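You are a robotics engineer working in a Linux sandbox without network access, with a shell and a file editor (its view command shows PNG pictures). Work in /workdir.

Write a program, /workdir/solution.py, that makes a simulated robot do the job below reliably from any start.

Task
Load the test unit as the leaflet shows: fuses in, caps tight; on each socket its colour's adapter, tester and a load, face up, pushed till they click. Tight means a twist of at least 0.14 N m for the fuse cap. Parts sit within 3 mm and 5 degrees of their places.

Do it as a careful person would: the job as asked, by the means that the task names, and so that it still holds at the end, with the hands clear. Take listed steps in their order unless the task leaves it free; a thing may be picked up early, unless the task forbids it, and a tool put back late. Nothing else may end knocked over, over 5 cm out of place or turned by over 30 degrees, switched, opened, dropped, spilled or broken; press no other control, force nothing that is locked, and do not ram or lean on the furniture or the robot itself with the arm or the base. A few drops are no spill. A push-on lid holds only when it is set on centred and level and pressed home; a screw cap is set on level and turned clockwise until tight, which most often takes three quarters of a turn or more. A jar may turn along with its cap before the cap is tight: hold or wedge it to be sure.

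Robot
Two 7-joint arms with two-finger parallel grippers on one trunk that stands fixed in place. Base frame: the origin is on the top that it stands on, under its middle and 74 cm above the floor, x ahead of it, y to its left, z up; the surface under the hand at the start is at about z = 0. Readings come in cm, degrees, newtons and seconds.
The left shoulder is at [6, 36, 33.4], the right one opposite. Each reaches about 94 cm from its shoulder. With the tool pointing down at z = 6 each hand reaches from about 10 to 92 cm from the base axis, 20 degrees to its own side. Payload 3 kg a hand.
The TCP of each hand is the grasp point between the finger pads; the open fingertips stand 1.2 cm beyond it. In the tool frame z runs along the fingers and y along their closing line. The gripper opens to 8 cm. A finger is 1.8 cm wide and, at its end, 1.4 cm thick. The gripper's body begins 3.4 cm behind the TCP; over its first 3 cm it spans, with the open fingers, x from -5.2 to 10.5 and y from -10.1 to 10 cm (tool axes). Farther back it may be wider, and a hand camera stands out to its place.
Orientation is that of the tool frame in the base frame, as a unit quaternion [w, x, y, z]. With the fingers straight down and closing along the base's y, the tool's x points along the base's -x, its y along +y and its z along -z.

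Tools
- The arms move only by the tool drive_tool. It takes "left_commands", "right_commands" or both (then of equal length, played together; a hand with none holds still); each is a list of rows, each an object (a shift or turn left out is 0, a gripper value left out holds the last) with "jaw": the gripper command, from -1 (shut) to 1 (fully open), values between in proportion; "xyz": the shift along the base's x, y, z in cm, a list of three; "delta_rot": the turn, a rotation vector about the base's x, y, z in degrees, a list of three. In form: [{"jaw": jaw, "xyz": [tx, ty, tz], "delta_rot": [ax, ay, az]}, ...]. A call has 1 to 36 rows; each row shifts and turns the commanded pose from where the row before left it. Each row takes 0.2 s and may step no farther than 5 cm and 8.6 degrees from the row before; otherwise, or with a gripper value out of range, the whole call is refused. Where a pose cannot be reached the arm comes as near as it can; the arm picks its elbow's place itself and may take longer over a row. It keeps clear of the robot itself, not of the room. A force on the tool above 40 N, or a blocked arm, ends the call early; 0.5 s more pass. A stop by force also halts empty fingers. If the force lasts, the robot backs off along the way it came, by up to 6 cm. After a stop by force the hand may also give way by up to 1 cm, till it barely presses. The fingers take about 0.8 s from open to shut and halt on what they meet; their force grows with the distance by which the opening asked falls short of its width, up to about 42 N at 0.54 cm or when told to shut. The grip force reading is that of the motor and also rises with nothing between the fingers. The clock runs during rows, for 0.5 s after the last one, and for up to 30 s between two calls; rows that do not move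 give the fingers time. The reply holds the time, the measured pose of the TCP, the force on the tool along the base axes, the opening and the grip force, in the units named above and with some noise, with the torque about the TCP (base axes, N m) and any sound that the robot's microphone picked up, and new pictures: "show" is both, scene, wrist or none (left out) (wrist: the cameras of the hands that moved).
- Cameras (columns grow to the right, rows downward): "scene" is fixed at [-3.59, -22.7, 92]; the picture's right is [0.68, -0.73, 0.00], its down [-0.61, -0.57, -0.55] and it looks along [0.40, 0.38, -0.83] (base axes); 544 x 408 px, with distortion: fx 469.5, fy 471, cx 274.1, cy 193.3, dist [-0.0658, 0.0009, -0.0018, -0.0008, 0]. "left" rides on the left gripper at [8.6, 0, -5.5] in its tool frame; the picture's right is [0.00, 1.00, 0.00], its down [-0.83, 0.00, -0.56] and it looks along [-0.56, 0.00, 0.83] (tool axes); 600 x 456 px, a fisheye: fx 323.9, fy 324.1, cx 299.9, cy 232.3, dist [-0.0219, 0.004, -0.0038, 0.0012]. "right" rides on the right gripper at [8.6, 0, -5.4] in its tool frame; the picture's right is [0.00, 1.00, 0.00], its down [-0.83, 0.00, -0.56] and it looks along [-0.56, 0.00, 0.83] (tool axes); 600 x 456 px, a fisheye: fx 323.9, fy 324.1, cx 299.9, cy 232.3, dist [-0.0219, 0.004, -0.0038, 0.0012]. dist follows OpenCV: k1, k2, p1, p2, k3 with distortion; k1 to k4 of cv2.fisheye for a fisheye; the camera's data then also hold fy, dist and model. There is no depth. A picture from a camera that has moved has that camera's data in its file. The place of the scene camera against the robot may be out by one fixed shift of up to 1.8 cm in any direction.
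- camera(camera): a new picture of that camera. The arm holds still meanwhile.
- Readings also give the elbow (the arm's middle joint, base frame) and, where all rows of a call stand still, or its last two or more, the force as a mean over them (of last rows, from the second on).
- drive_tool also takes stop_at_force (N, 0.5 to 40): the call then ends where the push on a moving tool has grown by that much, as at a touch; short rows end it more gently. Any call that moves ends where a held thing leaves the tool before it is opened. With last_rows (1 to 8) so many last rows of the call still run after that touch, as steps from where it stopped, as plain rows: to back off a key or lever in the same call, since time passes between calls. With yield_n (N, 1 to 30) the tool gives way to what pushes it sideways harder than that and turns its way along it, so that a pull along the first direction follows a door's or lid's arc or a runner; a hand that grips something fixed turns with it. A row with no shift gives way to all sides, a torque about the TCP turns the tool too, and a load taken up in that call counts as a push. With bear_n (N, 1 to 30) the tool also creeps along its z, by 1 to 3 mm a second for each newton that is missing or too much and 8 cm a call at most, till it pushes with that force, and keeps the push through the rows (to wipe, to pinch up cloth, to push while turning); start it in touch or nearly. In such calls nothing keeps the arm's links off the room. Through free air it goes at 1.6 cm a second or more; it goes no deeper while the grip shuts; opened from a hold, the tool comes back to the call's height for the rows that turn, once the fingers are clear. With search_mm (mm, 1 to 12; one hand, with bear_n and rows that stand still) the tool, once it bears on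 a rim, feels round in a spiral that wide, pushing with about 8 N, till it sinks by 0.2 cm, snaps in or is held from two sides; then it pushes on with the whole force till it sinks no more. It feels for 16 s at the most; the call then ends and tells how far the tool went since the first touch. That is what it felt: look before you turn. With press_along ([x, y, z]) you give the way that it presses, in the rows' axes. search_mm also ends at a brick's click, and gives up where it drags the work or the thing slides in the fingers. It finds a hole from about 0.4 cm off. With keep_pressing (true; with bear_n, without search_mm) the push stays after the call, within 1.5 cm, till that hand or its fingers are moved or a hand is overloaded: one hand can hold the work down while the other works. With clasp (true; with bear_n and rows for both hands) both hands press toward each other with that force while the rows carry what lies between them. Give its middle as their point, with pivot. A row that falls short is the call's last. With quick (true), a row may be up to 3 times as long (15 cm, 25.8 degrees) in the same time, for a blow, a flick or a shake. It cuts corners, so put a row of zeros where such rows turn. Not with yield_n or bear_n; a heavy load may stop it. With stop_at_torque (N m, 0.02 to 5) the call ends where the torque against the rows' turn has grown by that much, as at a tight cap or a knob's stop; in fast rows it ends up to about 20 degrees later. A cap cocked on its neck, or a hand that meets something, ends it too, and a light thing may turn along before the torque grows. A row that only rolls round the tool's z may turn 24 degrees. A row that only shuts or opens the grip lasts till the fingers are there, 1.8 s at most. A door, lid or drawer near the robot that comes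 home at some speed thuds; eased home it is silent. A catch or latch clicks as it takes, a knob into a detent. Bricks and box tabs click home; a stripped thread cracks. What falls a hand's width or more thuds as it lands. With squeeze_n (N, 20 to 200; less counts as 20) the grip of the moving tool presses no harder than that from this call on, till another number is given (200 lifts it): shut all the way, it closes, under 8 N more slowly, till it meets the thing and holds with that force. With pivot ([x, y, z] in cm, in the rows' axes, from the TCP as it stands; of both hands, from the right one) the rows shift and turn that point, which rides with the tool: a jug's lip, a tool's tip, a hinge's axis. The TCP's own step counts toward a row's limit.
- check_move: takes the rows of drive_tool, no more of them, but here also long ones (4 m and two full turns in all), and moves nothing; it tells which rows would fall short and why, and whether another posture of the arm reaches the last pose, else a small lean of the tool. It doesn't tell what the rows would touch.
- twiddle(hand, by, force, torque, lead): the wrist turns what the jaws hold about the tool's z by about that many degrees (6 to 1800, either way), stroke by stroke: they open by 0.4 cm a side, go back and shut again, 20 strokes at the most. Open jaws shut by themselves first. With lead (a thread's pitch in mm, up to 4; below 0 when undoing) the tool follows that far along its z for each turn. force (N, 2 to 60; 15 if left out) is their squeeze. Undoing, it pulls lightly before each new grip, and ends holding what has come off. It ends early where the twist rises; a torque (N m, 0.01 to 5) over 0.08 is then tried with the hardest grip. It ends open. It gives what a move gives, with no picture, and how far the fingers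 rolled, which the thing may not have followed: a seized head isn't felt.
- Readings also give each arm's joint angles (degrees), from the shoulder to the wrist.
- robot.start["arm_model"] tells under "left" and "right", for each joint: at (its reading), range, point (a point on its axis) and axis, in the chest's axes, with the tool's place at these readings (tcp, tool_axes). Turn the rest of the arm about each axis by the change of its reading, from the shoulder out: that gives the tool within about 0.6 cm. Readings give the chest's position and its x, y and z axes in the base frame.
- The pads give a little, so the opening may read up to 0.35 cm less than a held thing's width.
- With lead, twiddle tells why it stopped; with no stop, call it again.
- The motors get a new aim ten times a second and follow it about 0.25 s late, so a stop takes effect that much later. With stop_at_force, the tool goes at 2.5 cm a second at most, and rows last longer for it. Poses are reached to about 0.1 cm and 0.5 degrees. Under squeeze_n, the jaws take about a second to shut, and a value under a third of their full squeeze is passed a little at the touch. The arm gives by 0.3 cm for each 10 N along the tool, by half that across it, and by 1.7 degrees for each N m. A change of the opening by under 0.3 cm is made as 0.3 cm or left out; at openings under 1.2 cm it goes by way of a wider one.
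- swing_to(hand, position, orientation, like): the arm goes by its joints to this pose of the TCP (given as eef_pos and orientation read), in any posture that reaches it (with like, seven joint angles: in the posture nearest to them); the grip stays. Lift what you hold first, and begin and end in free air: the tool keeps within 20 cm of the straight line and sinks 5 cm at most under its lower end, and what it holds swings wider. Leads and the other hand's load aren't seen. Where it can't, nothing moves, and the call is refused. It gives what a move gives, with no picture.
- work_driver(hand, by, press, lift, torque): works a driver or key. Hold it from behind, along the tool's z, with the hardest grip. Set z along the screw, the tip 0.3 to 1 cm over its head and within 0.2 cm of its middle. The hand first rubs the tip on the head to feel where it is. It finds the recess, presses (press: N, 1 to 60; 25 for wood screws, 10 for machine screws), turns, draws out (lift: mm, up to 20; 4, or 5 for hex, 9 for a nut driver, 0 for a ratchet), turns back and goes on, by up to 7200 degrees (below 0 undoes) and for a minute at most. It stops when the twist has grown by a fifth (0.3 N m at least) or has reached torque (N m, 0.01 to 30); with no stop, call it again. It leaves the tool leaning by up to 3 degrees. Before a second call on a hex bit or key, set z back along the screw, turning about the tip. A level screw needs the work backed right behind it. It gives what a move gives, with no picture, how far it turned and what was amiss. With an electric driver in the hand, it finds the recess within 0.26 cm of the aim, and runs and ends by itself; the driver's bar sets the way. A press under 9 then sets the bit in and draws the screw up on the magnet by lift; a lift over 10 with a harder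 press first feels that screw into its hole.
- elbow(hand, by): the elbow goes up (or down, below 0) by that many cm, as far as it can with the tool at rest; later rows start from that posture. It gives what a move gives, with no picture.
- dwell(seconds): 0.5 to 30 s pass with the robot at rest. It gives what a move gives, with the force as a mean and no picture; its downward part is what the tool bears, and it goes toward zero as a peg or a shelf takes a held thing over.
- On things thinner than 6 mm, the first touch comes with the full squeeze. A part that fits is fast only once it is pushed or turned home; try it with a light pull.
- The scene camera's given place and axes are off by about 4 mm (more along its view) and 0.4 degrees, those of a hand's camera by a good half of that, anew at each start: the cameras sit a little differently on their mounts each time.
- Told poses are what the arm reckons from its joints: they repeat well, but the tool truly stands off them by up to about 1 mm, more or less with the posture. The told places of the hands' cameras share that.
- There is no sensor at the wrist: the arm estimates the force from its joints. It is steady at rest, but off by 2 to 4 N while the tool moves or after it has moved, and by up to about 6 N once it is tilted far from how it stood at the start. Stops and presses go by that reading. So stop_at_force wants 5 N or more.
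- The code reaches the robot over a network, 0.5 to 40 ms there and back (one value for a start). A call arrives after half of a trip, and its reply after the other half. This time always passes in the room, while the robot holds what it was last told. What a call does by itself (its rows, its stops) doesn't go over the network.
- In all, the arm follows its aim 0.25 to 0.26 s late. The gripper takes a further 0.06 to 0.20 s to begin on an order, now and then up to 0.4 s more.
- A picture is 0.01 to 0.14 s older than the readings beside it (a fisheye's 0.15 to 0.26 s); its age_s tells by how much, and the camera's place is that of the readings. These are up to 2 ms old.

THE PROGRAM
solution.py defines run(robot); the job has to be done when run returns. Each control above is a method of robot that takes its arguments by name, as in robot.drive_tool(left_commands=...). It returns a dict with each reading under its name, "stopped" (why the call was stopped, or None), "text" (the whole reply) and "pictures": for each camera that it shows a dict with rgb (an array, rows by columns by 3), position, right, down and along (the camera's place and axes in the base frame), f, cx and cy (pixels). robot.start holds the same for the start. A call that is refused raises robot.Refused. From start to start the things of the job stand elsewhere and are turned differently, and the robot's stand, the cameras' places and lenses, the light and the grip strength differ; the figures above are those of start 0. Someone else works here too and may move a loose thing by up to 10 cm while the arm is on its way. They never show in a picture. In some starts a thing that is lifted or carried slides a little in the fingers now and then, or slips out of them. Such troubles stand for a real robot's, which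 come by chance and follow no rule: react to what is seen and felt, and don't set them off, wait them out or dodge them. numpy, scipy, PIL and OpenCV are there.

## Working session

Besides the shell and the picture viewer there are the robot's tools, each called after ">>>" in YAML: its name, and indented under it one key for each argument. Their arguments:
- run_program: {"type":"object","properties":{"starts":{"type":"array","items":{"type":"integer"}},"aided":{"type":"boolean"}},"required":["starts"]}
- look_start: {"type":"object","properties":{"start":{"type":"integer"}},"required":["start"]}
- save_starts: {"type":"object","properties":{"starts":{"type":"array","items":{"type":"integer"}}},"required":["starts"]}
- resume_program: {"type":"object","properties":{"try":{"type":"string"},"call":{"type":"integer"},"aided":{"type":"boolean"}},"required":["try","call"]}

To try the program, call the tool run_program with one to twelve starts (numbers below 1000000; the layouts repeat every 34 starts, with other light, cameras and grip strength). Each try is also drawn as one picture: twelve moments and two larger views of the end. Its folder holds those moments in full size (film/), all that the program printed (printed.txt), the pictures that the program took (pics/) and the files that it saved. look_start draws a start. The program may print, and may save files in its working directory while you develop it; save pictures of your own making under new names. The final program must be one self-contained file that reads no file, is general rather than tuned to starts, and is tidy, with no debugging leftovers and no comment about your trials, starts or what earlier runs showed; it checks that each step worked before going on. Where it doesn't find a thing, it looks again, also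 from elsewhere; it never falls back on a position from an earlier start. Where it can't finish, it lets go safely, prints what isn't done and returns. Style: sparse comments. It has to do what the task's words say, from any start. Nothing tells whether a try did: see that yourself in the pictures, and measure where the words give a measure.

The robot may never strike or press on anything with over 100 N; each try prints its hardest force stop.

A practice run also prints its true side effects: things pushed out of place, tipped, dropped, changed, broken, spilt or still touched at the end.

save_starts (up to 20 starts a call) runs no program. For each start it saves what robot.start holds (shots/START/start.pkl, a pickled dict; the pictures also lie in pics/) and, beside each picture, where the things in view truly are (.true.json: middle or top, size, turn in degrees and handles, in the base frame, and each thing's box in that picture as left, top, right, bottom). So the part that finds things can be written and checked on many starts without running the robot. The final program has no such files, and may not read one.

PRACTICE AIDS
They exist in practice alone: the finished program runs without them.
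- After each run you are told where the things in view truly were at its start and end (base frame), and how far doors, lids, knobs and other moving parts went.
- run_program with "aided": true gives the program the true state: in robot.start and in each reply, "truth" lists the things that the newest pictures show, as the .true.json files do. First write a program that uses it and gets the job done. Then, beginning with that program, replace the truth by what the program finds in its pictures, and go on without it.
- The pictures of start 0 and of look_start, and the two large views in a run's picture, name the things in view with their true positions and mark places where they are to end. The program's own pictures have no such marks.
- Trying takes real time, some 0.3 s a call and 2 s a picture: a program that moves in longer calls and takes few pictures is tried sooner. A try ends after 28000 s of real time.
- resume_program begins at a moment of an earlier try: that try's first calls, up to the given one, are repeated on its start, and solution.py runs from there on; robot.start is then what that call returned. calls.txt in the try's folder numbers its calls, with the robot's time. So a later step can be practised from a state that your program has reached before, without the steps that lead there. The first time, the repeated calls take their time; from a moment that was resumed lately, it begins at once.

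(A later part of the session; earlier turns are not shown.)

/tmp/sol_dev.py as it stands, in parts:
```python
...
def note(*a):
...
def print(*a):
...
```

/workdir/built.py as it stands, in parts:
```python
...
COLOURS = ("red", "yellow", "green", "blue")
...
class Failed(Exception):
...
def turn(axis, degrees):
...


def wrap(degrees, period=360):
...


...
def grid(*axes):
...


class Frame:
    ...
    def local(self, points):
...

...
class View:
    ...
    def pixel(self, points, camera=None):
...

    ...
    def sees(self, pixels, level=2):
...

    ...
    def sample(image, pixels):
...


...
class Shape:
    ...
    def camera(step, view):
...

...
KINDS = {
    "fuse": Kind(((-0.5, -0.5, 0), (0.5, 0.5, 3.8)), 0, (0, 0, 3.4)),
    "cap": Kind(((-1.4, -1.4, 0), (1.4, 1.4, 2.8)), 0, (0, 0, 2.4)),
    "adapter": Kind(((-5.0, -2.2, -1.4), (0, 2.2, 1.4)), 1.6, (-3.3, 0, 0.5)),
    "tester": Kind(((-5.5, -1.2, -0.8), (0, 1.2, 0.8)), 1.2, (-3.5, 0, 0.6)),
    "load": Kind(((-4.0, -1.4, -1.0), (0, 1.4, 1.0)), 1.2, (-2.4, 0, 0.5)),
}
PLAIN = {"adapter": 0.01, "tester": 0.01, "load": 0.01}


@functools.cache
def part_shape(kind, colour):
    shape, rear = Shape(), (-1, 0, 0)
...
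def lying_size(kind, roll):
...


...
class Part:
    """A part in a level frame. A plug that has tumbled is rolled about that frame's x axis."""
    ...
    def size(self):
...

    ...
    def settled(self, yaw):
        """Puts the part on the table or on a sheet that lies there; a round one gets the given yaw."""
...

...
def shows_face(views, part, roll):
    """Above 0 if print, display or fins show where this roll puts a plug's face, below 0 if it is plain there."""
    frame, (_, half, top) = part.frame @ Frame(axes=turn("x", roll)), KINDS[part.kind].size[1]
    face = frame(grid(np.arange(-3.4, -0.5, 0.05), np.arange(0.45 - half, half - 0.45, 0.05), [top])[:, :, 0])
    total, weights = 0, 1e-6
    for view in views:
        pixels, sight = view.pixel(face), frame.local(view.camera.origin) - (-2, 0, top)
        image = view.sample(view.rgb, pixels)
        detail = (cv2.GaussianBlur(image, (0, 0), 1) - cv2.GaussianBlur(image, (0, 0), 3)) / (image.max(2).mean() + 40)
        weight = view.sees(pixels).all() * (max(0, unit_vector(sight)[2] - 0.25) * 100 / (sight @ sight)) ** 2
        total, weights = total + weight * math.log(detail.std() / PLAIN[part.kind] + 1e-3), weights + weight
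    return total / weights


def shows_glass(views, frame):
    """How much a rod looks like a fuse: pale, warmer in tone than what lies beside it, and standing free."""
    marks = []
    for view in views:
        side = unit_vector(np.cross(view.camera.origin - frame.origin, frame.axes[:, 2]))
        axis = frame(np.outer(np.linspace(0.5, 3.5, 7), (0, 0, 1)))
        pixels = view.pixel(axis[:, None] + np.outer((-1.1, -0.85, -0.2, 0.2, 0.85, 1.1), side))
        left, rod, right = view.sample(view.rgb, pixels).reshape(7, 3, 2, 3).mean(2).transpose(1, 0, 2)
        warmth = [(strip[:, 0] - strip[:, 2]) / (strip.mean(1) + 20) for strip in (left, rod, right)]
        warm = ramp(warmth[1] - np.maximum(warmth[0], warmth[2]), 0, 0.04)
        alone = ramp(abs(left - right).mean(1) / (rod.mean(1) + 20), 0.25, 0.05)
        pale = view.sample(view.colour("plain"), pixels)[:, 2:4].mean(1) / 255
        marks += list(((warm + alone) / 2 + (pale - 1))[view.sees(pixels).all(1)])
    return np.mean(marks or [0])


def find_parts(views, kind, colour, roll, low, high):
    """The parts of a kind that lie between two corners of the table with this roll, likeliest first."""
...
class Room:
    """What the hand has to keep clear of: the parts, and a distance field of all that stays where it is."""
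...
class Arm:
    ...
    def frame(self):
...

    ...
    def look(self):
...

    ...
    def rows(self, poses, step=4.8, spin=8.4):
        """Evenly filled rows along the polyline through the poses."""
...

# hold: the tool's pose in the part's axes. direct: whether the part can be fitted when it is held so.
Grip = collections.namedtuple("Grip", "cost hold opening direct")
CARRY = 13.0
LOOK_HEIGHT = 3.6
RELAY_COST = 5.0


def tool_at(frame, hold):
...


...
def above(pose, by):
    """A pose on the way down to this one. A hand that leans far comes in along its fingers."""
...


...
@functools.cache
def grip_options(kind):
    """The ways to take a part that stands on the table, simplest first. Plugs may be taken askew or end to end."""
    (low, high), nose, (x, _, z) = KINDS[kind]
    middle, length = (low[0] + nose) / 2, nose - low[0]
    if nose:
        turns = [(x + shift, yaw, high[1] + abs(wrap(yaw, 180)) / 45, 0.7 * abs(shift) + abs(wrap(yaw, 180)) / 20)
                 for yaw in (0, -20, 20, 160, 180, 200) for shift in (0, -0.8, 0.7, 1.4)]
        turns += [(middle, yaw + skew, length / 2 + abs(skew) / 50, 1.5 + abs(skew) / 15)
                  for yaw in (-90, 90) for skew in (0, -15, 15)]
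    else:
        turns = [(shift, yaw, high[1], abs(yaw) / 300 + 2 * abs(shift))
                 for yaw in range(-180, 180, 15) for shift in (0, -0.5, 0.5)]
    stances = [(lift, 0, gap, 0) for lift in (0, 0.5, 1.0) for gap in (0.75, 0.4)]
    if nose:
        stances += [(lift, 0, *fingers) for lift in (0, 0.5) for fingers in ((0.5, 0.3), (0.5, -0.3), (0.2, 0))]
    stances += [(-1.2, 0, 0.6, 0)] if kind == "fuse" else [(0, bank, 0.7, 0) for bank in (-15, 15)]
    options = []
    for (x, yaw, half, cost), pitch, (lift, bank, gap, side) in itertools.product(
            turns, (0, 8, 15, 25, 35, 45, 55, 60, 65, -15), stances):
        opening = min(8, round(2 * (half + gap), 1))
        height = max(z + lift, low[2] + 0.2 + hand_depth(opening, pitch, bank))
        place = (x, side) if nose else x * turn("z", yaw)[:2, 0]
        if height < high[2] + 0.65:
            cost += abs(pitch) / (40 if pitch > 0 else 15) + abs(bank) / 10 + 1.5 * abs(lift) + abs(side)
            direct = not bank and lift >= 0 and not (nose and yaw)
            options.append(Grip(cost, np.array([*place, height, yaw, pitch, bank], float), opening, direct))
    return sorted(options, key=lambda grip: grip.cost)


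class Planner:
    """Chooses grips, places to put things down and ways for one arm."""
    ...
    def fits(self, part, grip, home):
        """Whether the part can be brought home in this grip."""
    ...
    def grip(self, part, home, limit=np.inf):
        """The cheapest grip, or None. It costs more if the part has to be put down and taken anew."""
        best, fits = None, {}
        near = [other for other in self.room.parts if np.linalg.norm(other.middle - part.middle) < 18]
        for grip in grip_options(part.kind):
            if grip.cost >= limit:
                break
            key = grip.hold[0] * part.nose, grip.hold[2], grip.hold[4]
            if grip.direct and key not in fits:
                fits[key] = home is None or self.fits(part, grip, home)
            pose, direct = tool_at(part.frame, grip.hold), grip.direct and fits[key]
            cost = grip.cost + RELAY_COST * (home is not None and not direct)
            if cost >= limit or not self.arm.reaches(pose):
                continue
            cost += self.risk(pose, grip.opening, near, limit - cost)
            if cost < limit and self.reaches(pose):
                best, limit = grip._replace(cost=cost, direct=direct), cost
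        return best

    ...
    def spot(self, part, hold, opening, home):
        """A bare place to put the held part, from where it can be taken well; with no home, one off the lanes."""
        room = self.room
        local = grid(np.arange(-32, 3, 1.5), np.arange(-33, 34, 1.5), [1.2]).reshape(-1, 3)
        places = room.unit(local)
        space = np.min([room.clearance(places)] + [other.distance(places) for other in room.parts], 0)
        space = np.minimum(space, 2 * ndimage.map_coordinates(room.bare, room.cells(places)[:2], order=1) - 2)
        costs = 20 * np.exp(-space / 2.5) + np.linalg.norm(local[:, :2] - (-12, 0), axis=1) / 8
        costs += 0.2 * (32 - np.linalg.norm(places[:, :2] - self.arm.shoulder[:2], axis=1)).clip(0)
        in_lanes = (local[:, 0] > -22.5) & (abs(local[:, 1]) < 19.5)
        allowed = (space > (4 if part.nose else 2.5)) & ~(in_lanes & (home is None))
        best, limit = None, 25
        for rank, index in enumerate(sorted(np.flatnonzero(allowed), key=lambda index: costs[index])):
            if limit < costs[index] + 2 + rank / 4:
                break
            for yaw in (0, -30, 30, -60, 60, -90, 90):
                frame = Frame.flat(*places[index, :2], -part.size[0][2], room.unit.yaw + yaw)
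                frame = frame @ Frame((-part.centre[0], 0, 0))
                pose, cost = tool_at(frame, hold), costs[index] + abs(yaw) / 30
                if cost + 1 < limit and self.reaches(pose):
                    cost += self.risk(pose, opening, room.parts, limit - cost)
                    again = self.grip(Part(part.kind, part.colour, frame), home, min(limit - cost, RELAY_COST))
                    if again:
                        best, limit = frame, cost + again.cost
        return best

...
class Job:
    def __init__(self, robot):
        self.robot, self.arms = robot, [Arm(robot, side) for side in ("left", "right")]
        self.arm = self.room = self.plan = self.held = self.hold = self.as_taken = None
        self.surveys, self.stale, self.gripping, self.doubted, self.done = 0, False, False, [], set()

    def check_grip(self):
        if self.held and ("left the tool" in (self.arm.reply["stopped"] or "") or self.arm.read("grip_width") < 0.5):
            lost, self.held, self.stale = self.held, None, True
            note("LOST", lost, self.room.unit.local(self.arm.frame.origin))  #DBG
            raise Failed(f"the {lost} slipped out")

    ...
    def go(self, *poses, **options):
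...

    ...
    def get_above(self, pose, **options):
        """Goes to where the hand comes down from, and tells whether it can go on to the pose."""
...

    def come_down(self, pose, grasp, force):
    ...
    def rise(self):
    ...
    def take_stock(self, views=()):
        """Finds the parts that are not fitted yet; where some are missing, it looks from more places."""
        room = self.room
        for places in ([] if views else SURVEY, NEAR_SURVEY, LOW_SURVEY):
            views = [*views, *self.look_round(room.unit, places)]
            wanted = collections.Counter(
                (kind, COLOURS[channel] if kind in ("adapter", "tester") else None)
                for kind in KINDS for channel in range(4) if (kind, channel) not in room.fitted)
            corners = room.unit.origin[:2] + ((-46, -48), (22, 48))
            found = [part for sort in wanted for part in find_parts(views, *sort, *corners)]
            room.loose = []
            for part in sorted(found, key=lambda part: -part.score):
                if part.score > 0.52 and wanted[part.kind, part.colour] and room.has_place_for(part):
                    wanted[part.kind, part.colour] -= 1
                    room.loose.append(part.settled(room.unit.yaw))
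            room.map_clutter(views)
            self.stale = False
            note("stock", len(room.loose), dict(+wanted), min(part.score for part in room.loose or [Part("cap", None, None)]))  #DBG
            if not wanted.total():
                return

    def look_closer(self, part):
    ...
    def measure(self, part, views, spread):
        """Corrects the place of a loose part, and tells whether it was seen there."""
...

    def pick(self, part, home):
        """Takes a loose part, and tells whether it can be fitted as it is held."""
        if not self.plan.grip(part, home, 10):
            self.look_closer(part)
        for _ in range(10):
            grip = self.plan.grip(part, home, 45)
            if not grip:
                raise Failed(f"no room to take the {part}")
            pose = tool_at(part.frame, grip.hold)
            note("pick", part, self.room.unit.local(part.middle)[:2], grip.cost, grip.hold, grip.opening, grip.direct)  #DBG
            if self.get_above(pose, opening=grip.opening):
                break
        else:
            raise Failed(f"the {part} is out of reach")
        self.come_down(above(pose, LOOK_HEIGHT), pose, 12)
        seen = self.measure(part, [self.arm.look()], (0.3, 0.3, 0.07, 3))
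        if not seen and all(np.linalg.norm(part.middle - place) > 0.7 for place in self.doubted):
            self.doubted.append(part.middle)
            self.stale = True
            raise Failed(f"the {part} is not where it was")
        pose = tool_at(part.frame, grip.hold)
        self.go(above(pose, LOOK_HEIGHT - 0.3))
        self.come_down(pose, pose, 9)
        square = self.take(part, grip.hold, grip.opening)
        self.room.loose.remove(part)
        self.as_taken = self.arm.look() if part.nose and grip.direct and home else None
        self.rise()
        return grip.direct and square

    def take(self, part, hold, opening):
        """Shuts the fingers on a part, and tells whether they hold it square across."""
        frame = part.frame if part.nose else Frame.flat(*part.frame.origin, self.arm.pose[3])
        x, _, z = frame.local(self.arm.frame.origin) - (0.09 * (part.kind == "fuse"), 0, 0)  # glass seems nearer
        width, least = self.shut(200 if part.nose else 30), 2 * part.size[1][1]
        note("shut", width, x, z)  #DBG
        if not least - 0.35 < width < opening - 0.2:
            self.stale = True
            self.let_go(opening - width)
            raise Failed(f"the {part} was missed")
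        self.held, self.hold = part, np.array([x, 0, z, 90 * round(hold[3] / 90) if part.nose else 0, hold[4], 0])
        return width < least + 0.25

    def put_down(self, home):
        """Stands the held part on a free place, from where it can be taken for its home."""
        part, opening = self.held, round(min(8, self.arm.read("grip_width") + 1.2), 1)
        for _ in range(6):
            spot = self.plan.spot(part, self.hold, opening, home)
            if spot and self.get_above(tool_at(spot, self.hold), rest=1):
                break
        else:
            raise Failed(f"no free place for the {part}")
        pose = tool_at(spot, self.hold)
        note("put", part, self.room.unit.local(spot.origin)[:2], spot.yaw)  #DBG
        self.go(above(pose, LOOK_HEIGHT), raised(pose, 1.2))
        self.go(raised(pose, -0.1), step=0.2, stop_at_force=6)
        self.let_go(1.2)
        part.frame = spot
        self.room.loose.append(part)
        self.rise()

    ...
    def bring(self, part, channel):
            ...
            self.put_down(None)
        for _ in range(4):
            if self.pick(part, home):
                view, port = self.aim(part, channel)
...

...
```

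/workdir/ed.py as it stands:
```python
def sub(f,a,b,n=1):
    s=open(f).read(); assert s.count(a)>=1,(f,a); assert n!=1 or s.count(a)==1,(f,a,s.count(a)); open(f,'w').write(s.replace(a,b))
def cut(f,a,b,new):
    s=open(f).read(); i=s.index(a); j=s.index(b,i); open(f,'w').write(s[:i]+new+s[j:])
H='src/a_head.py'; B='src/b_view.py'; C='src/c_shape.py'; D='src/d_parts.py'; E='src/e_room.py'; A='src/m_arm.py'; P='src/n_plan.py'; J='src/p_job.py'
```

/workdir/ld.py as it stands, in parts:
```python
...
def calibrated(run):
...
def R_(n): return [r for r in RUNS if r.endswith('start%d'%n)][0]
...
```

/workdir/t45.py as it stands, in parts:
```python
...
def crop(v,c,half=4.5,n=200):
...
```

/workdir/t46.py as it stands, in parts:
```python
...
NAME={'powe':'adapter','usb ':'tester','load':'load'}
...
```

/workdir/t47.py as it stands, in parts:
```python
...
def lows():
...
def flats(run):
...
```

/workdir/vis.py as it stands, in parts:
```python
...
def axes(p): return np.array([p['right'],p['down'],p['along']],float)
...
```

View /workdir/v/a.png

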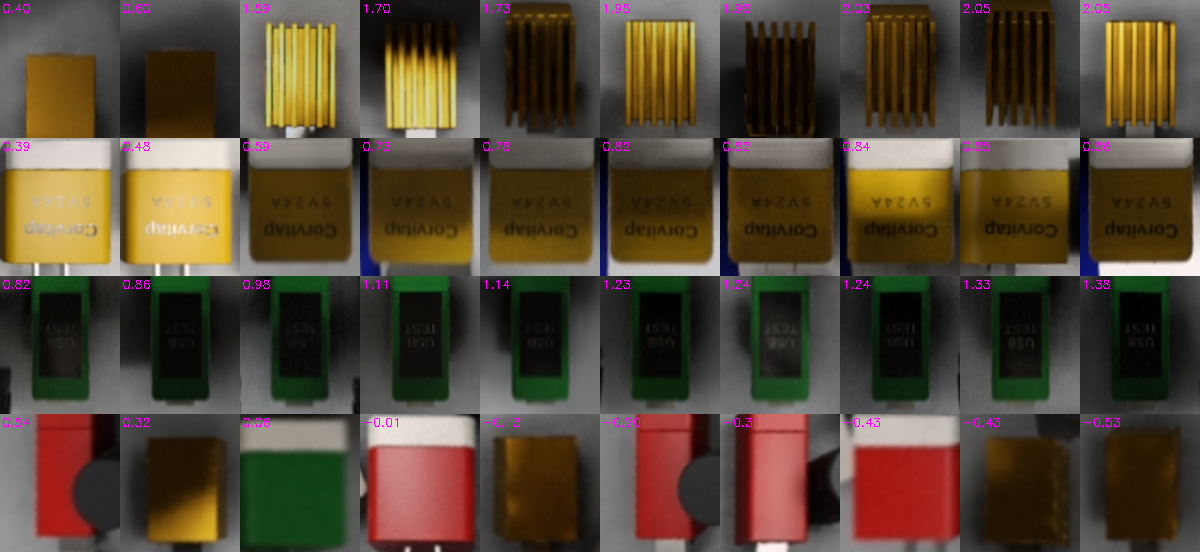

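```bash
cd /workdir && cat > t49.py <<'E'
from t47 import *
pos=[(str(p),v,p) for run,i,v,p in lows() if not(run=='036_start24' and p.kind=='load')]
neg=[]
for run in ('040_start1','040_start2','040_start3','040_start5'):
    u,m,V,C,T,out=flats(run)
    for t,flip,p in out:
        if p.roll==180 and flip==180: neg+=[(str(p),v,p) for v in C if shows_face([v],p,0) and np.linalg.norm(v.camera.origin-p.middle)<25]
def M(v,p,xr,s1,s2,ins):
    _,half,top=KINDS[p.kind].size[1]; face=p.frame(grid(np.arange(*xr,.05),np.arange(ins-half,half-ins,.05),[top])[:,:,0])
    im=v.sample(v.rgb,v.pixel(face)); d=(cv2.GaussianBlur(im,(0,0),s1)-cv2.GaussianBlur(im,(0,0),s2))/(im.max(2).mean()+40)
    return math.log(d.std()/.01)
for xr,s1,s2,ins in itertools.product([(-3.4,-.5),(-2.8,-.6)],(1,1.5,2),(3,5),(.45,.6)):
    f=lambda S,k:[M(v,p,xr,s1,s2,ins) for n,v,p in S if k in n]
    print(xr,s1,s2,ins,*['%s %.2f/%.2f'%(k,min(f(pos,k)),max(f(neg,k))) for k in('adapter','tester','load')])
E
python3 t49.py
```

```text
(-3.4, -0.5) 1 3 0.45 adapter 0.39/-0.01 tester 0.82/-0.20 load 1.59/0.32
(-3.4, -0.5) 1 3 0.6 adapter 0.39/-0.86 tester 0.85/-0.42 load 1.61/0.31
(-3.4, -0.5) 1 5 0.45 adapter 0.81/0.42 tester 1.24/0.42 load 1.77/1.18
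(-3.4, -0.5) 1 5 0.6 adapter 0.80/-0.27 tester 1.30/0.25 load 1.80/1.19
(-3.4, -0.5) 1.5 3 0.45 adapter 0.04/-0.39 tester 0.46/-0.56 load 1.09/0.09
(-3.4, -0.5) 1.5 3 0.6 adapter 0.03/-1.17 tester 0.52/-0.68 load 1.13/0.09
(-3.4, -0.5) 1.5 5 0.45 adapter 0.63/0.22 tester 1.05/0.32 load 1.42/1.10
(-3.4, -0.5) 1.5 5 0.6 adapter 0.61/-0.39 tester 1.09/0.14 load 1.48/1.11
(-3.4, -0.5) 2 3 0.45 adapter -0.44/-0.87 tester -0.03/-0.93 load 0.51/-0.26
(-3.4, -0.5) 2 3 0.6 adapter -0.46/-1.59 tester 0.05/-1.07 load 0.57/-0.26
(-3.4, -0.5) 2 5 0.45 adapter 0.44/0.02 tester 0.85/0.19 load 1.09/0.99
(-3.4, -0.5) 2 5 0.6 adapter 0.42/-0.54 tester 0.88/0.00 load 1.16/1.00
(-2.8, -0.6) 1 3 0.45 adapter 0.53/-0.04 tester 0.85/-0.08 load 1.56/0.43
(-2.8, -0.6) 1 3 0.6 adapter 0.54/-0.78 tester 0.87/-0.35 load 1.52/0.43
(-2.8, -0.6) 1 5 0.45 adapter 0.94/0.39 tester 1.35/0.49 load 1.74/1.29
(-2.8, -0.6) 1 5 0.6 adapter 0.94/-0.16 tester 1.40/0.33 load 1.77/1.30
(-2.8, -0.6) 1.5 3 0.45 adapter 0.17/-0.42 tester 0.54/-0.46 load 1.06/0.21
(-2.8, -0.6) 1.5 3 0.6 adapter 0.17/-1.08 tester 0.58/-0.61 load 1.10/0.21
(-2.8, -0.6) 1.5 5 0.45 adapter 0.76/0.20 tester 1.16/0.39 load 1.39/1.21
(-2.8, -0.6) 1.5 5 0.6 adapter 0.75/-0.27 tester 1.19/0.22 load 1.44/1.22
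(-2.8, -0.6) 2 3 0.45 adapter -0.30/-0.90 tester 0.07/-0.86 load 0.48/-0.14
(-2.8, -0.6) 2 3 0.6 adapter -0.31/-1.49 tester 0.15/-0.99 load 0.52/-0.14
(-2.8, -0.6) 2 5 0.45 adapter 0.56/0.00 tester 0.94/0.26 load 1.07/1.10
(-2.8, -0.6) 2 5 0.6 adapter 0.55/-0.41 tester 0.94/0.07 load 1.12/1.12
```

```bash
cd /workdir && cat > p2.py <<'E'
from ed import *
sub(D,'np.arange(-3.4, -0.5, 0.05), np.arange(0.45 - half, half - 0.45, 0.05)','np.arange(-2.8, -0.6, 0.05), np.arange(0.6 - half, half - 0.6, 0.05)')
sub(D,'PLAIN = {"adapter": 0.01, "tester": 0.01, "load": 0.01}','PLAIN = {"adapter": 0.0095, "tester": 0.013, "load": 0.027}  # the most detail that a plug\'s back shows')
sub(D,'''def shows_glass(''','''def likelier_roll(views, part):
    """Of the two rolls that give a plug the same outline, the one that its face speaks for."""
    return max((part.roll, wrap(part.roll + 180)), key=lambda roll: shows_face(views, part, roll))


def shows_glass(''')
sub(P,'''def grip_options(kind):
    """The ways to take a part that stands on the table, simplest first. Plugs may be taken askew or end to end."""
    (low, high), nose, (x, _, z) = KINDS[kind]
''','''def grip_options(kind, roll):
    """The ways to take a part that stands on the table, simplest first. Plugs may be taken askew or end to end."""
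    (low, high), (_, nose, (x, _, z)) = lying_size(kind, roll), KINDS[kind]
''')
sub(P,'turns, (0, 8, 15, 25, 35, 45, 55, 60, 65, -15), stances):','turns, (0, 8, 15, 25, 35, 45, 55, 60, 65, -25 if roll else -15), stances):')
sub(P,'''            direct = not bank and lift >= 0 and not (nose and yaw)
''','''            direct = not bank and lift >= 0 and not (nose and yaw)
            if roll:
                direct = not (bank or lift or side) and abs(wrap(roll + swing(yaw, pitch))) < abs(roll)
                cost *= 0.5 if direct else 1
''')
sub(P,'''@functools.cache
def hand_depth''','''def swing(yaw, pitch):
    """How far a plug that is held end to end is rolled when the hand leans over to its other side."""
    return yaw * np.sign(pitch) if abs(yaw) == 90 and pitch in SWING else 0


@functools.cache
def hand_depth''')
sub(P,'''# hold: the tool's pose in the part's axes. direct: whether the part can be fitted when it is held so.
''','''# hold: the tool's pose in the part's axes. direct: whether the part can be fitted, or rolled toward face up, so.
''')
sub(P,'RELAY_COST = 5.0\n','RELAY_COST = 5.0\nSWING = {-25: 55, 55: -25}\n')
sub(P,'grip_options(part.kind):','grip_options(part.kind, part.roll):')
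sub(P,'fits[key] = home is None or self.fits(part, grip, home)','fits[key] = home is None or part.roll != 0 or self.fits(part, grip, home)')
sub(P,'Part(part.kind, part.colour, frame), home, min(limit - cost, RELAY_COST))','Part(part.kind, part.colour, frame, part.roll), home,\n                                      min(limit - cost, RELAY_COST))')
sub(J,'''False, False, [], set()
''','''False, False, [], set()
        self.fallen = set()
''')
sub(J,'''            lost, self.held, self.stale = self.held, None, True
''','''            lost, self.held, self.stale = self.held, None, True
            self.fallen |= {lost.kind} if lost.nose else set()
''')
sub(J,'''            found = [part for sort in wanted for part in find_parts(views, *sort, *corners)]
''','''            found = [part for kind, colour in wanted for roll in ((0, 90, 180) if kind in self.fallen else (0,))
                     for part in find_parts(views, kind, colour, roll, *corners)]
''')
sub(J,'''                    room.loose.append(part.settled(room.unit.yaw))
''','''                    room.loose.append(part.settled(room.unit.yaw))
                    part.roll = likelier_roll(views, part) if part.kind in self.fallen else 0
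''')
cut(J,'    def pick(self','    def take(self','''    def reach_for(self, part, home):
        """Brings the open fingers just over a loose part and looks at it. Returns the grip, if the part lies as thought."""
        grip = self.plan.grip(part, home, 45)
        if not grip:
            raise Failed(f"no room to take the {part}")
        pose, roll = tool_at(part.frame, grip.hold), part.roll
        note("pick", part, self.room.unit.local(part.middle)[:2], grip.cost, grip.hold, grip.opening, grip.direct, roll)  #DBG
        if not self.get_above(pose, opening=grip.opening):
            return None
        self.come_down(above(pose, LOOK_HEIGHT), pose, 12)
        views = [self.arm.look()]
        seen = self.measure(part, views, (0.3, 0.3, 0.07, 3))
        if not seen and all(np.linalg.norm(part.middle - place) > 0.7 for place in self.doubted):
            self.doubted.append(part.middle)
            self.stale = True
            raise Failed(f"the {part} is not where it was")
        if part.nose: note("face", shows_face(views, part, 0))  #DBG
        if part.kind in self.fallen and not roll % 180:
            part.roll = likelier_roll(views, part)
        return grip if part.roll == roll else self.rise()

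    def pick(self, part, home):
        """Takes a loose part, and tells whether it can be fitted as it is held."""
        if not self.plan.grip(part, home, 10):
            self.look_closer(part)
        for _ in range(10):
            grip = self.reach_for(part, home)
            if grip:
                break
        else:
            raise Failed(f"the {part} is out of reach")
        pose = tool_at(part.frame, grip.hold)
        self.go(above(pose, LOOK_HEIGHT - 0.3))
        self.come_down(pose, pose, 9)
        ready = self.take(part, grip.hold, grip.opening) and grip.direct and not part.roll
        self.room.loose.remove(part)
        self.as_taken = self.arm.look() if part.nose and ready and home else None
        self.rise()
        if part.roll and grip.direct:
            self.roll_over()
        return ready

    def roll_over(self):
        """Reckons the held plug as rolled; the hand leans over for that on its way to put it down."""
        *place, yaw, pitch, _ = self.hold
        by = swing(yaw, pitch)
        self.held.roll = wrap(self.held.roll + by)
        x, y, z = turn("x", np.sign(by) * abs(SWING[pitch] - pitch)) @ place
        z = max(z, self.held.size[0][2] + 0.15 + hand_depth(8.0, SWING[pitch], 0))
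        self.hold = np.array([x, y, z, yaw, SWING[pitch], 0])

''')
sub(J,'''        for _ in range(4):
            if self.pick(part, home):''','''        for _ in range(6):
            if self.pick(part, home):''')
E
python3 p2.py && cat > t50.py <<'E'
from t47 import *
for run in sys.argv[1:]:
    u,m,V,C,T=pickle.load(open(f'det/{run}.pkl','rb')); rb=Rb(); rb.start=next(raw(run))[2]
    job=Job(rb); job.arm=min(job.arms,key=lambda a:np.linalg.norm(a.shoulder-u.origin)); job.room=Room(u,job.arms); job.plan=Planner(job.arm,job.room)
    job.fallen={'adapter','tester','load'}; job.look_round=lambda *a:[]
    job.room.fitted={}
    corners=u.origin[:2]+((-46,-48),(22,48)); t0=time.time()
    found=[p for k in job.fallen for c in (COLOURS if k!='load' else [None]) for r in(0,90,180) for p in find_parts(V,k,c,r,*corners)]
    print(run,time.time()-t0); used=set()
    for t in T:
        k=NAME[t['name'][:4]]; F=[p for p in found if p.kind==k and np.linalg.norm(p.frame(p.centre+(p.nose/2,0,0))[:2]-t['centre'][:2])<2.2]; used|={id(p) for p in F}
        F.sort(key=lambda p:-p.score)
        print('  ',k,t['centre'][2],t['yaw'],t['tilt'],'|',' '.join('%d>%d:%.2f(e%.1f y%.0f z%.2f)'%(p.roll,likelier_roll(V,p),p.score,np.linalg.norm(p.frame(p.centre+(p.nose/2,0,0))[:2]-t['centre'][:2]),p.frame.yaw,p.frame.origin[2]+p.size[0][2]) for p in F[:3]))
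    print('   false',[(str(p),p.roll,round(float(p.score),2)) for p in found if id(p) not in used and p.score>.45])
E
python3 t50.py 040_start1 040_start2 > a.txt & python3 t50.py 040_start3 040_start5 > b.txt; wait; cat a.txt b.txt
```

```text
040_start1 17.70059609413147
   adapter 1.4 -22.0 90 | 0>-180:0.78(e0.1 y-112 z0.02) 180>180:0.78(e0.1 y-112 z0.01)
   tester 1.0 -147.0 94 | 0>0:0.61(e0.3 y-56 z0.20)
   load 1.0 -24.0 90 | 0>0:0.79(e0.0 y66 z0.04) 180>0:0.79(e0.0 y66 z0.04) 90>90:0.46(e0.1 y55 z-0.08)
   adapter 2.1 -66.0 87 | 0>-180:0.56(e0.2 y-156 z0.24) 180>180:0.56(e0.2 y-156 z0.24)
   tester 1.2 -9.0 90 | 90>-90:0.72(e0.2 y-10 z0.03) 180>0:0.35(e0.3 y-10 z0.13) 0>0:0.26(e0.3 y-10 z0.12)
   load 1.0 -47.0 90 | 0>0:0.80(e0.1 y43 z0.05) 180>0:0.80(e0.1 y43 z0.05) 90>90:0.55(e0.2 y44 z0.03)
   adapter 1.4 53.0 90 | 180>0:0.81(e0.1 y143 z-0.01) 0>0:0.81(e0.1 y143 z-0.01)
   tester 0.8 -75.0 90 | 0>0:0.66(e0.1 y15 z0.07) 180>0:0.59(e0.1 y15 z0.12)
   load 1.0 -123.0 90 | 0>0:0.85(e0.2 y-33 z0.07) 180>0:0.85(e0.2 y-33 z0.07) 90>-90:0.52(e0.3 y-33 z-0.26)
   false [('blue adapter', 90, 0.86), ('blue tester', 0, 0.73), ('blue tester', 180, 0.69)]
040_start2 15.788496017456055
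   adapter 2.2 175.0 90 | 90>90:0.79(e0.1 y-5 z0.01) 180>0:0.39(e0.4 y92 z0.05) 0>0:0.38(e0.4 y92 z0.04)
   tester 0.8 71.0 90 | 180>180:0.62(e0.1 y-19 z0.04) 0>-180:0.44(e0.1 y-19 z0.02) 90>-90:0.37(e0.2 y-19 z-0.12)
   load 1.1 55.0 87 | 0>0:0.86(e0.2 y145 z0.09) 180>0:0.86(e0.2 y145 z0.09) 90>90:0.68(e1.2 y-35 z-0.23)
   adapter 2.7 45.0 68 | 90>-90:0.39(e0.8 y-48 z0.13) 180>180:0.34(e0.4 y-39 z0.06) 0>-180:0.34(e0.4 y-39 z0.07)
   tester 1.2 17.0 90 | 90>-90:0.69(e0.2 y46 z0.07) 180>0:0.36(e0.3 y45 z0.00) 0>0:0.28(e0.3 y45 z-0.00)
   load 1.0 -103.0 90 | 0>0:0.80(e0.1 y-13 z0.12) 180>0:0.80(e0.1 y-13 z0.12) 90>90:0.59(e1.2 y167 z0.05)
   adapter 1.4 -133.0 90 | 0>0:0.81(e0.2 y-44 z0.07) 180>0:0.81(e0.2 y-44 z0.07)
   tester 0.8 84.0 90 | 180>180:0.61(e0.1 y-6 z0.16) 90>90:0.44(e1.1 y174 z-0.22) 0>-180:0.43(e0.1 y-6 z0.16)
   load 1.0 2.0 90 | 0>-180:0.72(e0.1 y-89 z0.06) 180>180:0.72(e0.1 y-89 z0.06)
   false [('blue adapter', 0, 0.57), ('blue adapter', 180, 0.57), ('load', 0, 0.84), ('load', 90, 0.47), ('load', 180, 0.84), ('blue tester', 0, 0.61), ('blue tester', 180, 0.64)]
040_start3 15.993626594543457
   adapter 2.2 -66.0 90 | 90>-90:0.85(e0.2 y-67 z-0.09) 180>0:0.24(e0.3 y-67 z-0.05) 0>0:0.24(e0.3 y-67 z-0.05)
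   tester 0.9 -107.0 87 | 0>0:0.74(e0.3 y-18 z0.22) 180>0:0.71(e0.3 y-18 z0.21)
   load 1.0 -92.0 90 | 0>0:0.81(e0.2 y-2 z0.03) 180>0:0.81(e0.2 y-2 z0.03) 90>90:0.48(e0.3 y2 z-0.01)
   adapter 2.1 -167.0 88 | 0>-180:0.48(e0.4 y98 z0.08) 180>180:0.48(e0.4 y98 z0.08)
   tester 0.8 16.0 90 | 0>0:0.79(e0.1 y106 z-0.10)
   load 1.0 -18.0 90 | 0>-180:0.80(e0.2 y-107 z-0.03) 180>180:0.80(e0.2 y-107 z-0.03) 90>90:0.54(e0.4 y-109 z-0.14)
   adapter 1.4 -141.0 90 | 0>0:0.80(e0.1 y-51 z0.06) 180>0:0.80(e0.1 y-51 z0.06) 90>-90:0.33(e0.2 y-49 z-0.19)
   tester 3.2 -178.0 134 | 90>-90:0.27(e0.6 y-169 z0.05) 180>0:0.24(e0.6 y-172 z0.06)
   load 1.4 17.0 90 | 90>90:0.71(e0.1 y88 z-0.02) 0>0:0.43(e1.6 y-92 z0.05) 180>0:0.43(e1.6 y-92 z0.05)
   false [('blue adapter', 90, 0.81), ('load', 90, 0.88), ('blue tester', 0, 0.77), ('blue tester', 180, 0.7)]
040_start5 16.296554565429688
   adapter 1.4 -54.0 90 | 180>0:0.80(e0.3 y36 z0.03) 0>0:0.79(e0.3 y36 z0.03)
   tester 1.7 151.0 104 | 0>0:0.47(e0.3 y-119 z0.41)
   adapter 1.4 38.0 90 | 0>0:0.75(e0.3 y128 z0.04) 180>0:0.74(e0.3 y128 z0.04)
   tester 0.8 -97.0 90 | 0>0:0.60(e0.3 y-7 z0.12)
   load 1.4 -60.0 90 | 0>-180:0.34(e0.6 y29 z0.25) 180>180:0.34(e0.6 y29 z0.25)
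   adapter 1.4 117.0 90 | 0>-180:0.80(e0.3 y27 z0.09) 180>180:0.80(e0.3 y27 z0.09) 90>-90:0.39(e0.4 y-62 z0.15)
   tester 0.8 19.0 90 | 0>0:0.64(e0.4 y110 z-0.08) 180>0:0.58(e0.5 y110 z-0.09)
   load 1.0 -53.0 90 | 0>-180:0.69(e0.2 y-144 z-0.10) 180>180:0.69(e0.2 y-144 z-0.10) 90>-90:0.50(e0.5 y-144 z-0.06)
   adapter 3.3 -161.0 180 | 0>0:0.27(e0.3 y109 z0.09) 180>0:0.27(e0.3 y109 z0.08) 90>-90:0.26(e0.4 y4 z0.22)
   load 1.0 84.0 90 | 0>-180:0.83(e0.3 y-6 z-0.12) 180>180:0.83(e0.3 y-6 z-0.12) 90>90:0.49(e0.2 y-2 z-0.33)
   false [('load', 0, 0.79), ('load', 180, 0.79), ('blue tester', 90, 0.52)]
```

```bash
cd /workdir && cat t15.py; ls det | head -50
```

```text
from ld import *
import os
class Rb: pass
def setup(r):
    R=rec(r); rb=Rb(); rb.start=R[0][2]
    AP,u,m=pickle.load(open('det/%s.pkl'%r,'rb'))
    arms=sorted((Arm(rb,s) for s in('left','right')),key=lambda a:np.linalg.norm(a.shoulder-u.origin))
    room=Room(u,arms); room.loose=[Part(*a) for a in AP]
    for p in room.loose: p.frame=Frame.flat(*p.frame.origin[:2],(.2 if p.kind=='adapter' else 0)-p.size[0][2],p.frame.yaw if p.nose else u.yaw)
    f='det/%s.map.pkl'%r
    if os.path.exists(f): room.field,room.bare=pickle.load(open(f,'rb')); room.field=np.float32(room.field)
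    else:
        V,_,_=survey(r)
        for v in V: v.camera=v.told@m
        room.map_clutter(V); pickle.dump((np.float16(room.field),room.bare),open(f,'wb'))
    return arms[0],room
def desc(pl,p,g):
    gp=pl.room.gaps(Frame.tool(tool_at(p.frame,g.hold))(hand_points(g.opening)),[q for q in pl.room.parts if q is not p])
    return '%s(%.0f,%.0f) c%.1f gap%.2f#%d %s o%.1f'%(p.kind[0],*pl.room.unit.local(p.middle)[:2],g.cost,gp.min(),gp.argmin(),(g.hold-np.r_[p.grip,0,0,0]).round(1).tolist(),g.opening)
def move(pl,p,g,home,out):
    room=pl.room; room.loose.remove(p); hold=g.hold.copy(); hold[1]=0; hold[3]=90*round(hold[3]/90)*(p.nose>0); hold[5]=0
    f=pl.spot(p,hold,g.opening,home)
    if f is None: out.append('NOSPOT'); return False
    p.frame=f; room.loose.append(p); out.append('>'); return True
if __name__=='__main__':
  for r in [R_(int(a)) for a in sys.argv[1:]] or RUNS:
    arm,room=setup(r); pl=Planner(arm,room); out=[]; t0=time.time()
    for kind in KINDS:
        todo=[0,1,2,3]
        while todo:
            best=None; lim=5
            for c in (todo if KINDS[kind].nose else todo[:1]):
                home=pl.home(kind,c)
                for p in room.loose:
                    if p.kind==kind and p.colour in(None,COLOURS[c]):
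                        b=pl.blockers(p,home); g=pl.grip(p,home,lim-3*len(b))
                        if g or not best: best=(c,p,home,b)
                        if g: lim=g.cost+3*len(b)-.5
            if not best: out.append('NOGRIP '+kind); break
            c,p,home,b=best; todo.remove(c)
            for q in b:
                g=pl.grip(q,None); out.append('park '+(desc(pl,q,g) if g.cost>4 else '')); move(pl,q,g,None,out)
            for k in range(3):
                g=pl.grip(p,home)
                if g is None: out.append("NOGRIP %s"%p); room.loose.remove(p); break
                if g.cost>(4 if g.direct else 10): out.append(('' if g.direct else 'relay ')+desc(pl,p,g))
                if g.direct: room.loose.remove(p); break
                if not move(pl,p,g,home,out): break
            p.frame=home if kind!='cap' else home@Frame((0,0,-.5)); room.fitted[kind,c]=p
    print(r[9:],'%.0fs'%(time.time()-t0),' | '.join(out),flush=True)
024_start24.map.pkl
024_start24.pkl
024_start8.map.pkl
024_start8.pkl
025_start1.map.pkl
025_start1.pkl
025_start10.map.pkl
025_start10.pkl
025_start11.map.pkl
025_start11.pkl
025_start12.map.pkl
025_start12.pkl
025_start13.map.pkl
025_start13.pkl
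025_start2.map.pkl
025_start2.pkl
025_start3.map.pkl
025_start3.pkl
025_start4.map.pkl
025_start4.pkl
025_start5.map.pkl
025_start5.pkl
025_start6.map.pkl
025_start6.pkl
025_start7.map.pkl
025_start7.pkl
025_start9.map.pkl
025_start9.pkl
026_start0.map.pkl
026_start0.pkl
026_start14.map.pkl
026_start14.pkl
026_start15.map.pkl
026_start15.pkl
026_start16.map.pkl
026_start16.pkl
026_start17.map.pkl
026_start17.pkl
026_start18.map.pkl
026_start18.pkl
026_start19.map.pkl
026_start19.pkl
026_start20.map.pkl
026_start20.pkl
026_start21.map.pkl
026_start21.pkl
026_start22.map.pkl
026_start22.pkl
027_start23.map.pkl
027_start23.pkl
```

```bash
cd /workdir && ls runs/027_start26 runs/030_start4; grep -n "PRINT\|ODD" runs/030_start4/log.txt | head -20; grep "pick load" runs/030_start4/log.txt
```

```text
runs/027_start26:
calls.txt
film
film.png
pics
printed.txt
rec.pkl
solution.py

runs/030_start4:
calls.txt
film
film.png
log.txt
pics
printed.txt
rec.pkl
solution.py
10:35 68 ODD stopped in row 1 (right hand): it sank and bears again, or is held from two sides; the commanded pose is now the measured one
20:55 94 ODD stopped in row 1 (right hand): it sank and bears again, or is held from two sides; the commanded pose is now the measured one
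30:75 121 ODD stopped in row 1 (right hand): it sank and bears again, or is held from two sides; the commanded pose is now the measured one
40:95 147 ODD stopped in row 1 (right hand): it sank and bears again, or is held from two sides; the commanded pose is now the measured one
51:115 178 ODD stopped in row 1 (right hand): it sank and bears again, or is held from two sides; the commanded pose is now the measured one
83:372 532 ODD stopped in row 1 (right hand): it sank and bears again, or is held from two sides; the commanded pose is now the measured one
162:611 857 ODD stopped in row 3 (right hand): the held thing left the tool; the commanded pose is now the measured one
164:611 857 PRINT blue channel, tester: the load slipped out
189:714 1007 PRINT blue channel, tester: something is in the hand's way
213:808 1161 PRINT blue channel, tester: something is in the hand's way
225:882 1271 PRINT blue channel, tester: something is in the hand's way
282:1057 1515 PRINT blue channel, load: no load was found
286:1114 1592 PRINT blue channel, load: no load was found
290:1168 1673 PRINT blue channel, load: no load was found
294:1222 1752 PRINT blue channel, load: no load was found
298:1276 1833 PRINT blue channel, load: no load was found
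299:1277 1843 PRINT Not done: load of the blue channel
300:1277 1843 PRINT end t=1842.8 cpu=276 calls=1277
603 845 pick load [-16.4 -11.55] 1.69 [-2.4 0 0.67 0 25 0] 4.30 True
968 1394 pick load [-11.36 -28.2] 1.02 [-2.4 0 0.51 0 8 0] 4.30 True
988 1420 pick load [13.21 -29.42] 24.13 [-1.4 0 0.59 90 15 0] 6.70 False
1004 1446 pick load [-8 -22.5] 1.58 [-2.4 0 0.5 0 0 0] 4.30 True
1023 1471 pick load [2.44 -21.81] 8.24 [-1.4 0 0.59 90 -15 0] 6.70 False
1038 1491 pick load [-6.5 -24] 3.25 [-1.7 0 1 0 8 0] 4.30 True
```

```bash
cd /workdir && sed -i 's/room.loose=\[Part(\*a) for a in AP\]/room.loose=[Part(*a[:3]) for a in AP]/' t15.py && (python3 t15.py 26 27 28 29 4 > a.txt & python3 t15.py 30 31 32 33 6 7 > b.txt; wait; cat a.txt b.txt); python3 - <<'E'
from t15 import *
ims=[]
for n,c in((26,(0.85,-7.5)),):
    V,T,u,m,sup=calibrated(R_(n)); p=u((*c,2))
    from t45 import crop
    near=sorted([v for v in V if v.sees(v.pixel(p[None]))[0]],key=lambda v:np.linalg.norm(v.camera.origin-p))[:4]
    ims=[crop(v,p,6,320) for v in near]; print([ (t['name'],u.local(t['centre'])) for t in T if 'cartr' in t['name']])
cv2.imwrite('v/a.png',np.hstack(ims))
E
```

```text
26 27s f(1,-8) c27.9 gap-0.93#0 [0.5, 0.0, 0.0, 0.0, 0.0, 0.0] o2.5 | > | > | > | >
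27 20s > | > | > | park  | > | a(-19,26) c4.3 gap0.32#0 [-0.8, 0.0, 0.5, 0.0, 8.0, 0.0] o5.9 | > | > | >
28 24s > | park  | > | a(-8,27) c4.1 gap0.38#0 [-0.8, 0.0, 0.5, 0.0, 15.0, 0.0] o5.9 | > | relay t(-19,-33) c10.9 gap0.43#1 [1.4, 0.3, 0.2, -90.0, -15.0, 0.0] o7.7 | > | > | > | >
29 17s park  | > | a(-18,27) c5.4 gap0.22#0 [-0.8, 0.0, 0.5, 0.0, 0.0, 0.0] o5.9 | > | >
4 25s > | > | park  | > | a(-18,27) c5.2 gap0.24#0 [-0.8, 0.0, 0.5, 0.0, 0.0, 0.0] o5.9 | park  | > | > | relay l(13,-29) c24.2 gap-0.38#0 [1.0, 0.0, 0.1, 90.0, 15.0, 0.0] o6.7 | > | > | >
30 17s > | > | park  | > | > | > | > | >
31 14s f(-1,-5) c6.4 gap0.24#0 [-0.5, -0.0, 0.5, 0.0, 0.0, 0.0] o2.5 | > | > | > | l(0,-34) c6.0 gap0.22#0 [1.4, 0.0, 0.0, 0.0, 0.0, 0.0] o3.6
32 15s > | a(-8,20) c6.0 gap0.24#2 [0.7, 0.0, 0.5, 0.0, 0.0, 0.0] o5.2 | > | park  | > | > | > | >
33 22s > | park  | > | t(-10,-23) c4.5 gap0.33#2 [0.0, 0.0, 0.1, 0.0, 8.0, 0.0] o3.2 | > | > | >
6 13s > | > | >
7 14s > | a(-7,20) c4.1 gap0.38#2 [0.0, 0.0, 0.5, 0.0, 0.0, 0.0] o5.2 | a(-17,20) c6.5 gap0.37#2 [0.0, 0.0, 0.5, 0.0, 0.0, 0.0] o4.8 | park  | > | a(-8,27) c4.2 gap0.37#0 [-0.8, 0.0, 0.5, 0.0, 15.0, 0.0] o5.9 | park  | > | > | relay t(-25,-29) c11.4 gap0.37#2 [0.7, 0.0, 0.5, 20.0, 45.0, 0.0] o4.8 | > | >
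[('cartridge fuse', array([-4.46,  0.05,  1.9 ])), ('cartridge fuse', array([ 0.84, -7.44,  1.9 ])), ('cartridge fuse', array([-8.47,  8.65,  1.9 ])), ('cartridge fuse', array([-17.27,   1.54,   1.9 ]))]
```

View /workdir/v/a.png

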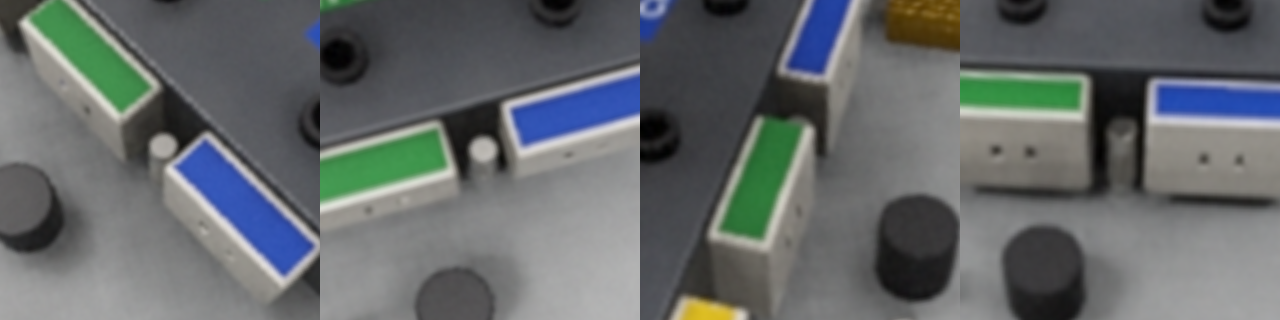

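```bash
cd /workdir && python3 - <<'E'
from t45 import *
u,m,V,C,T=pickle.load(open('det/040_start3.pkl','rb')); rows=[]
for c in((28.1,27.4,.5),(32.6,1.6,.5)):
    p=np.array(c); near=sorted([v for v in V if v.sees(v.pixel(p[None]))[0]],key=lambda v:np.linalg.norm(v.camera.origin-p))[:4]+sorted([v for v in C if v.sees(v.pixel(p[None]))[0]],key=lambda v:np.linalg.norm(v.camera.origin-p))[:2]
    rows.append(np.hstack([crop(v,p,4,200) for v in near]))
cv2.imwrite('v/a.png',np.vstack(rows))
E
```

```text
(no output)
```

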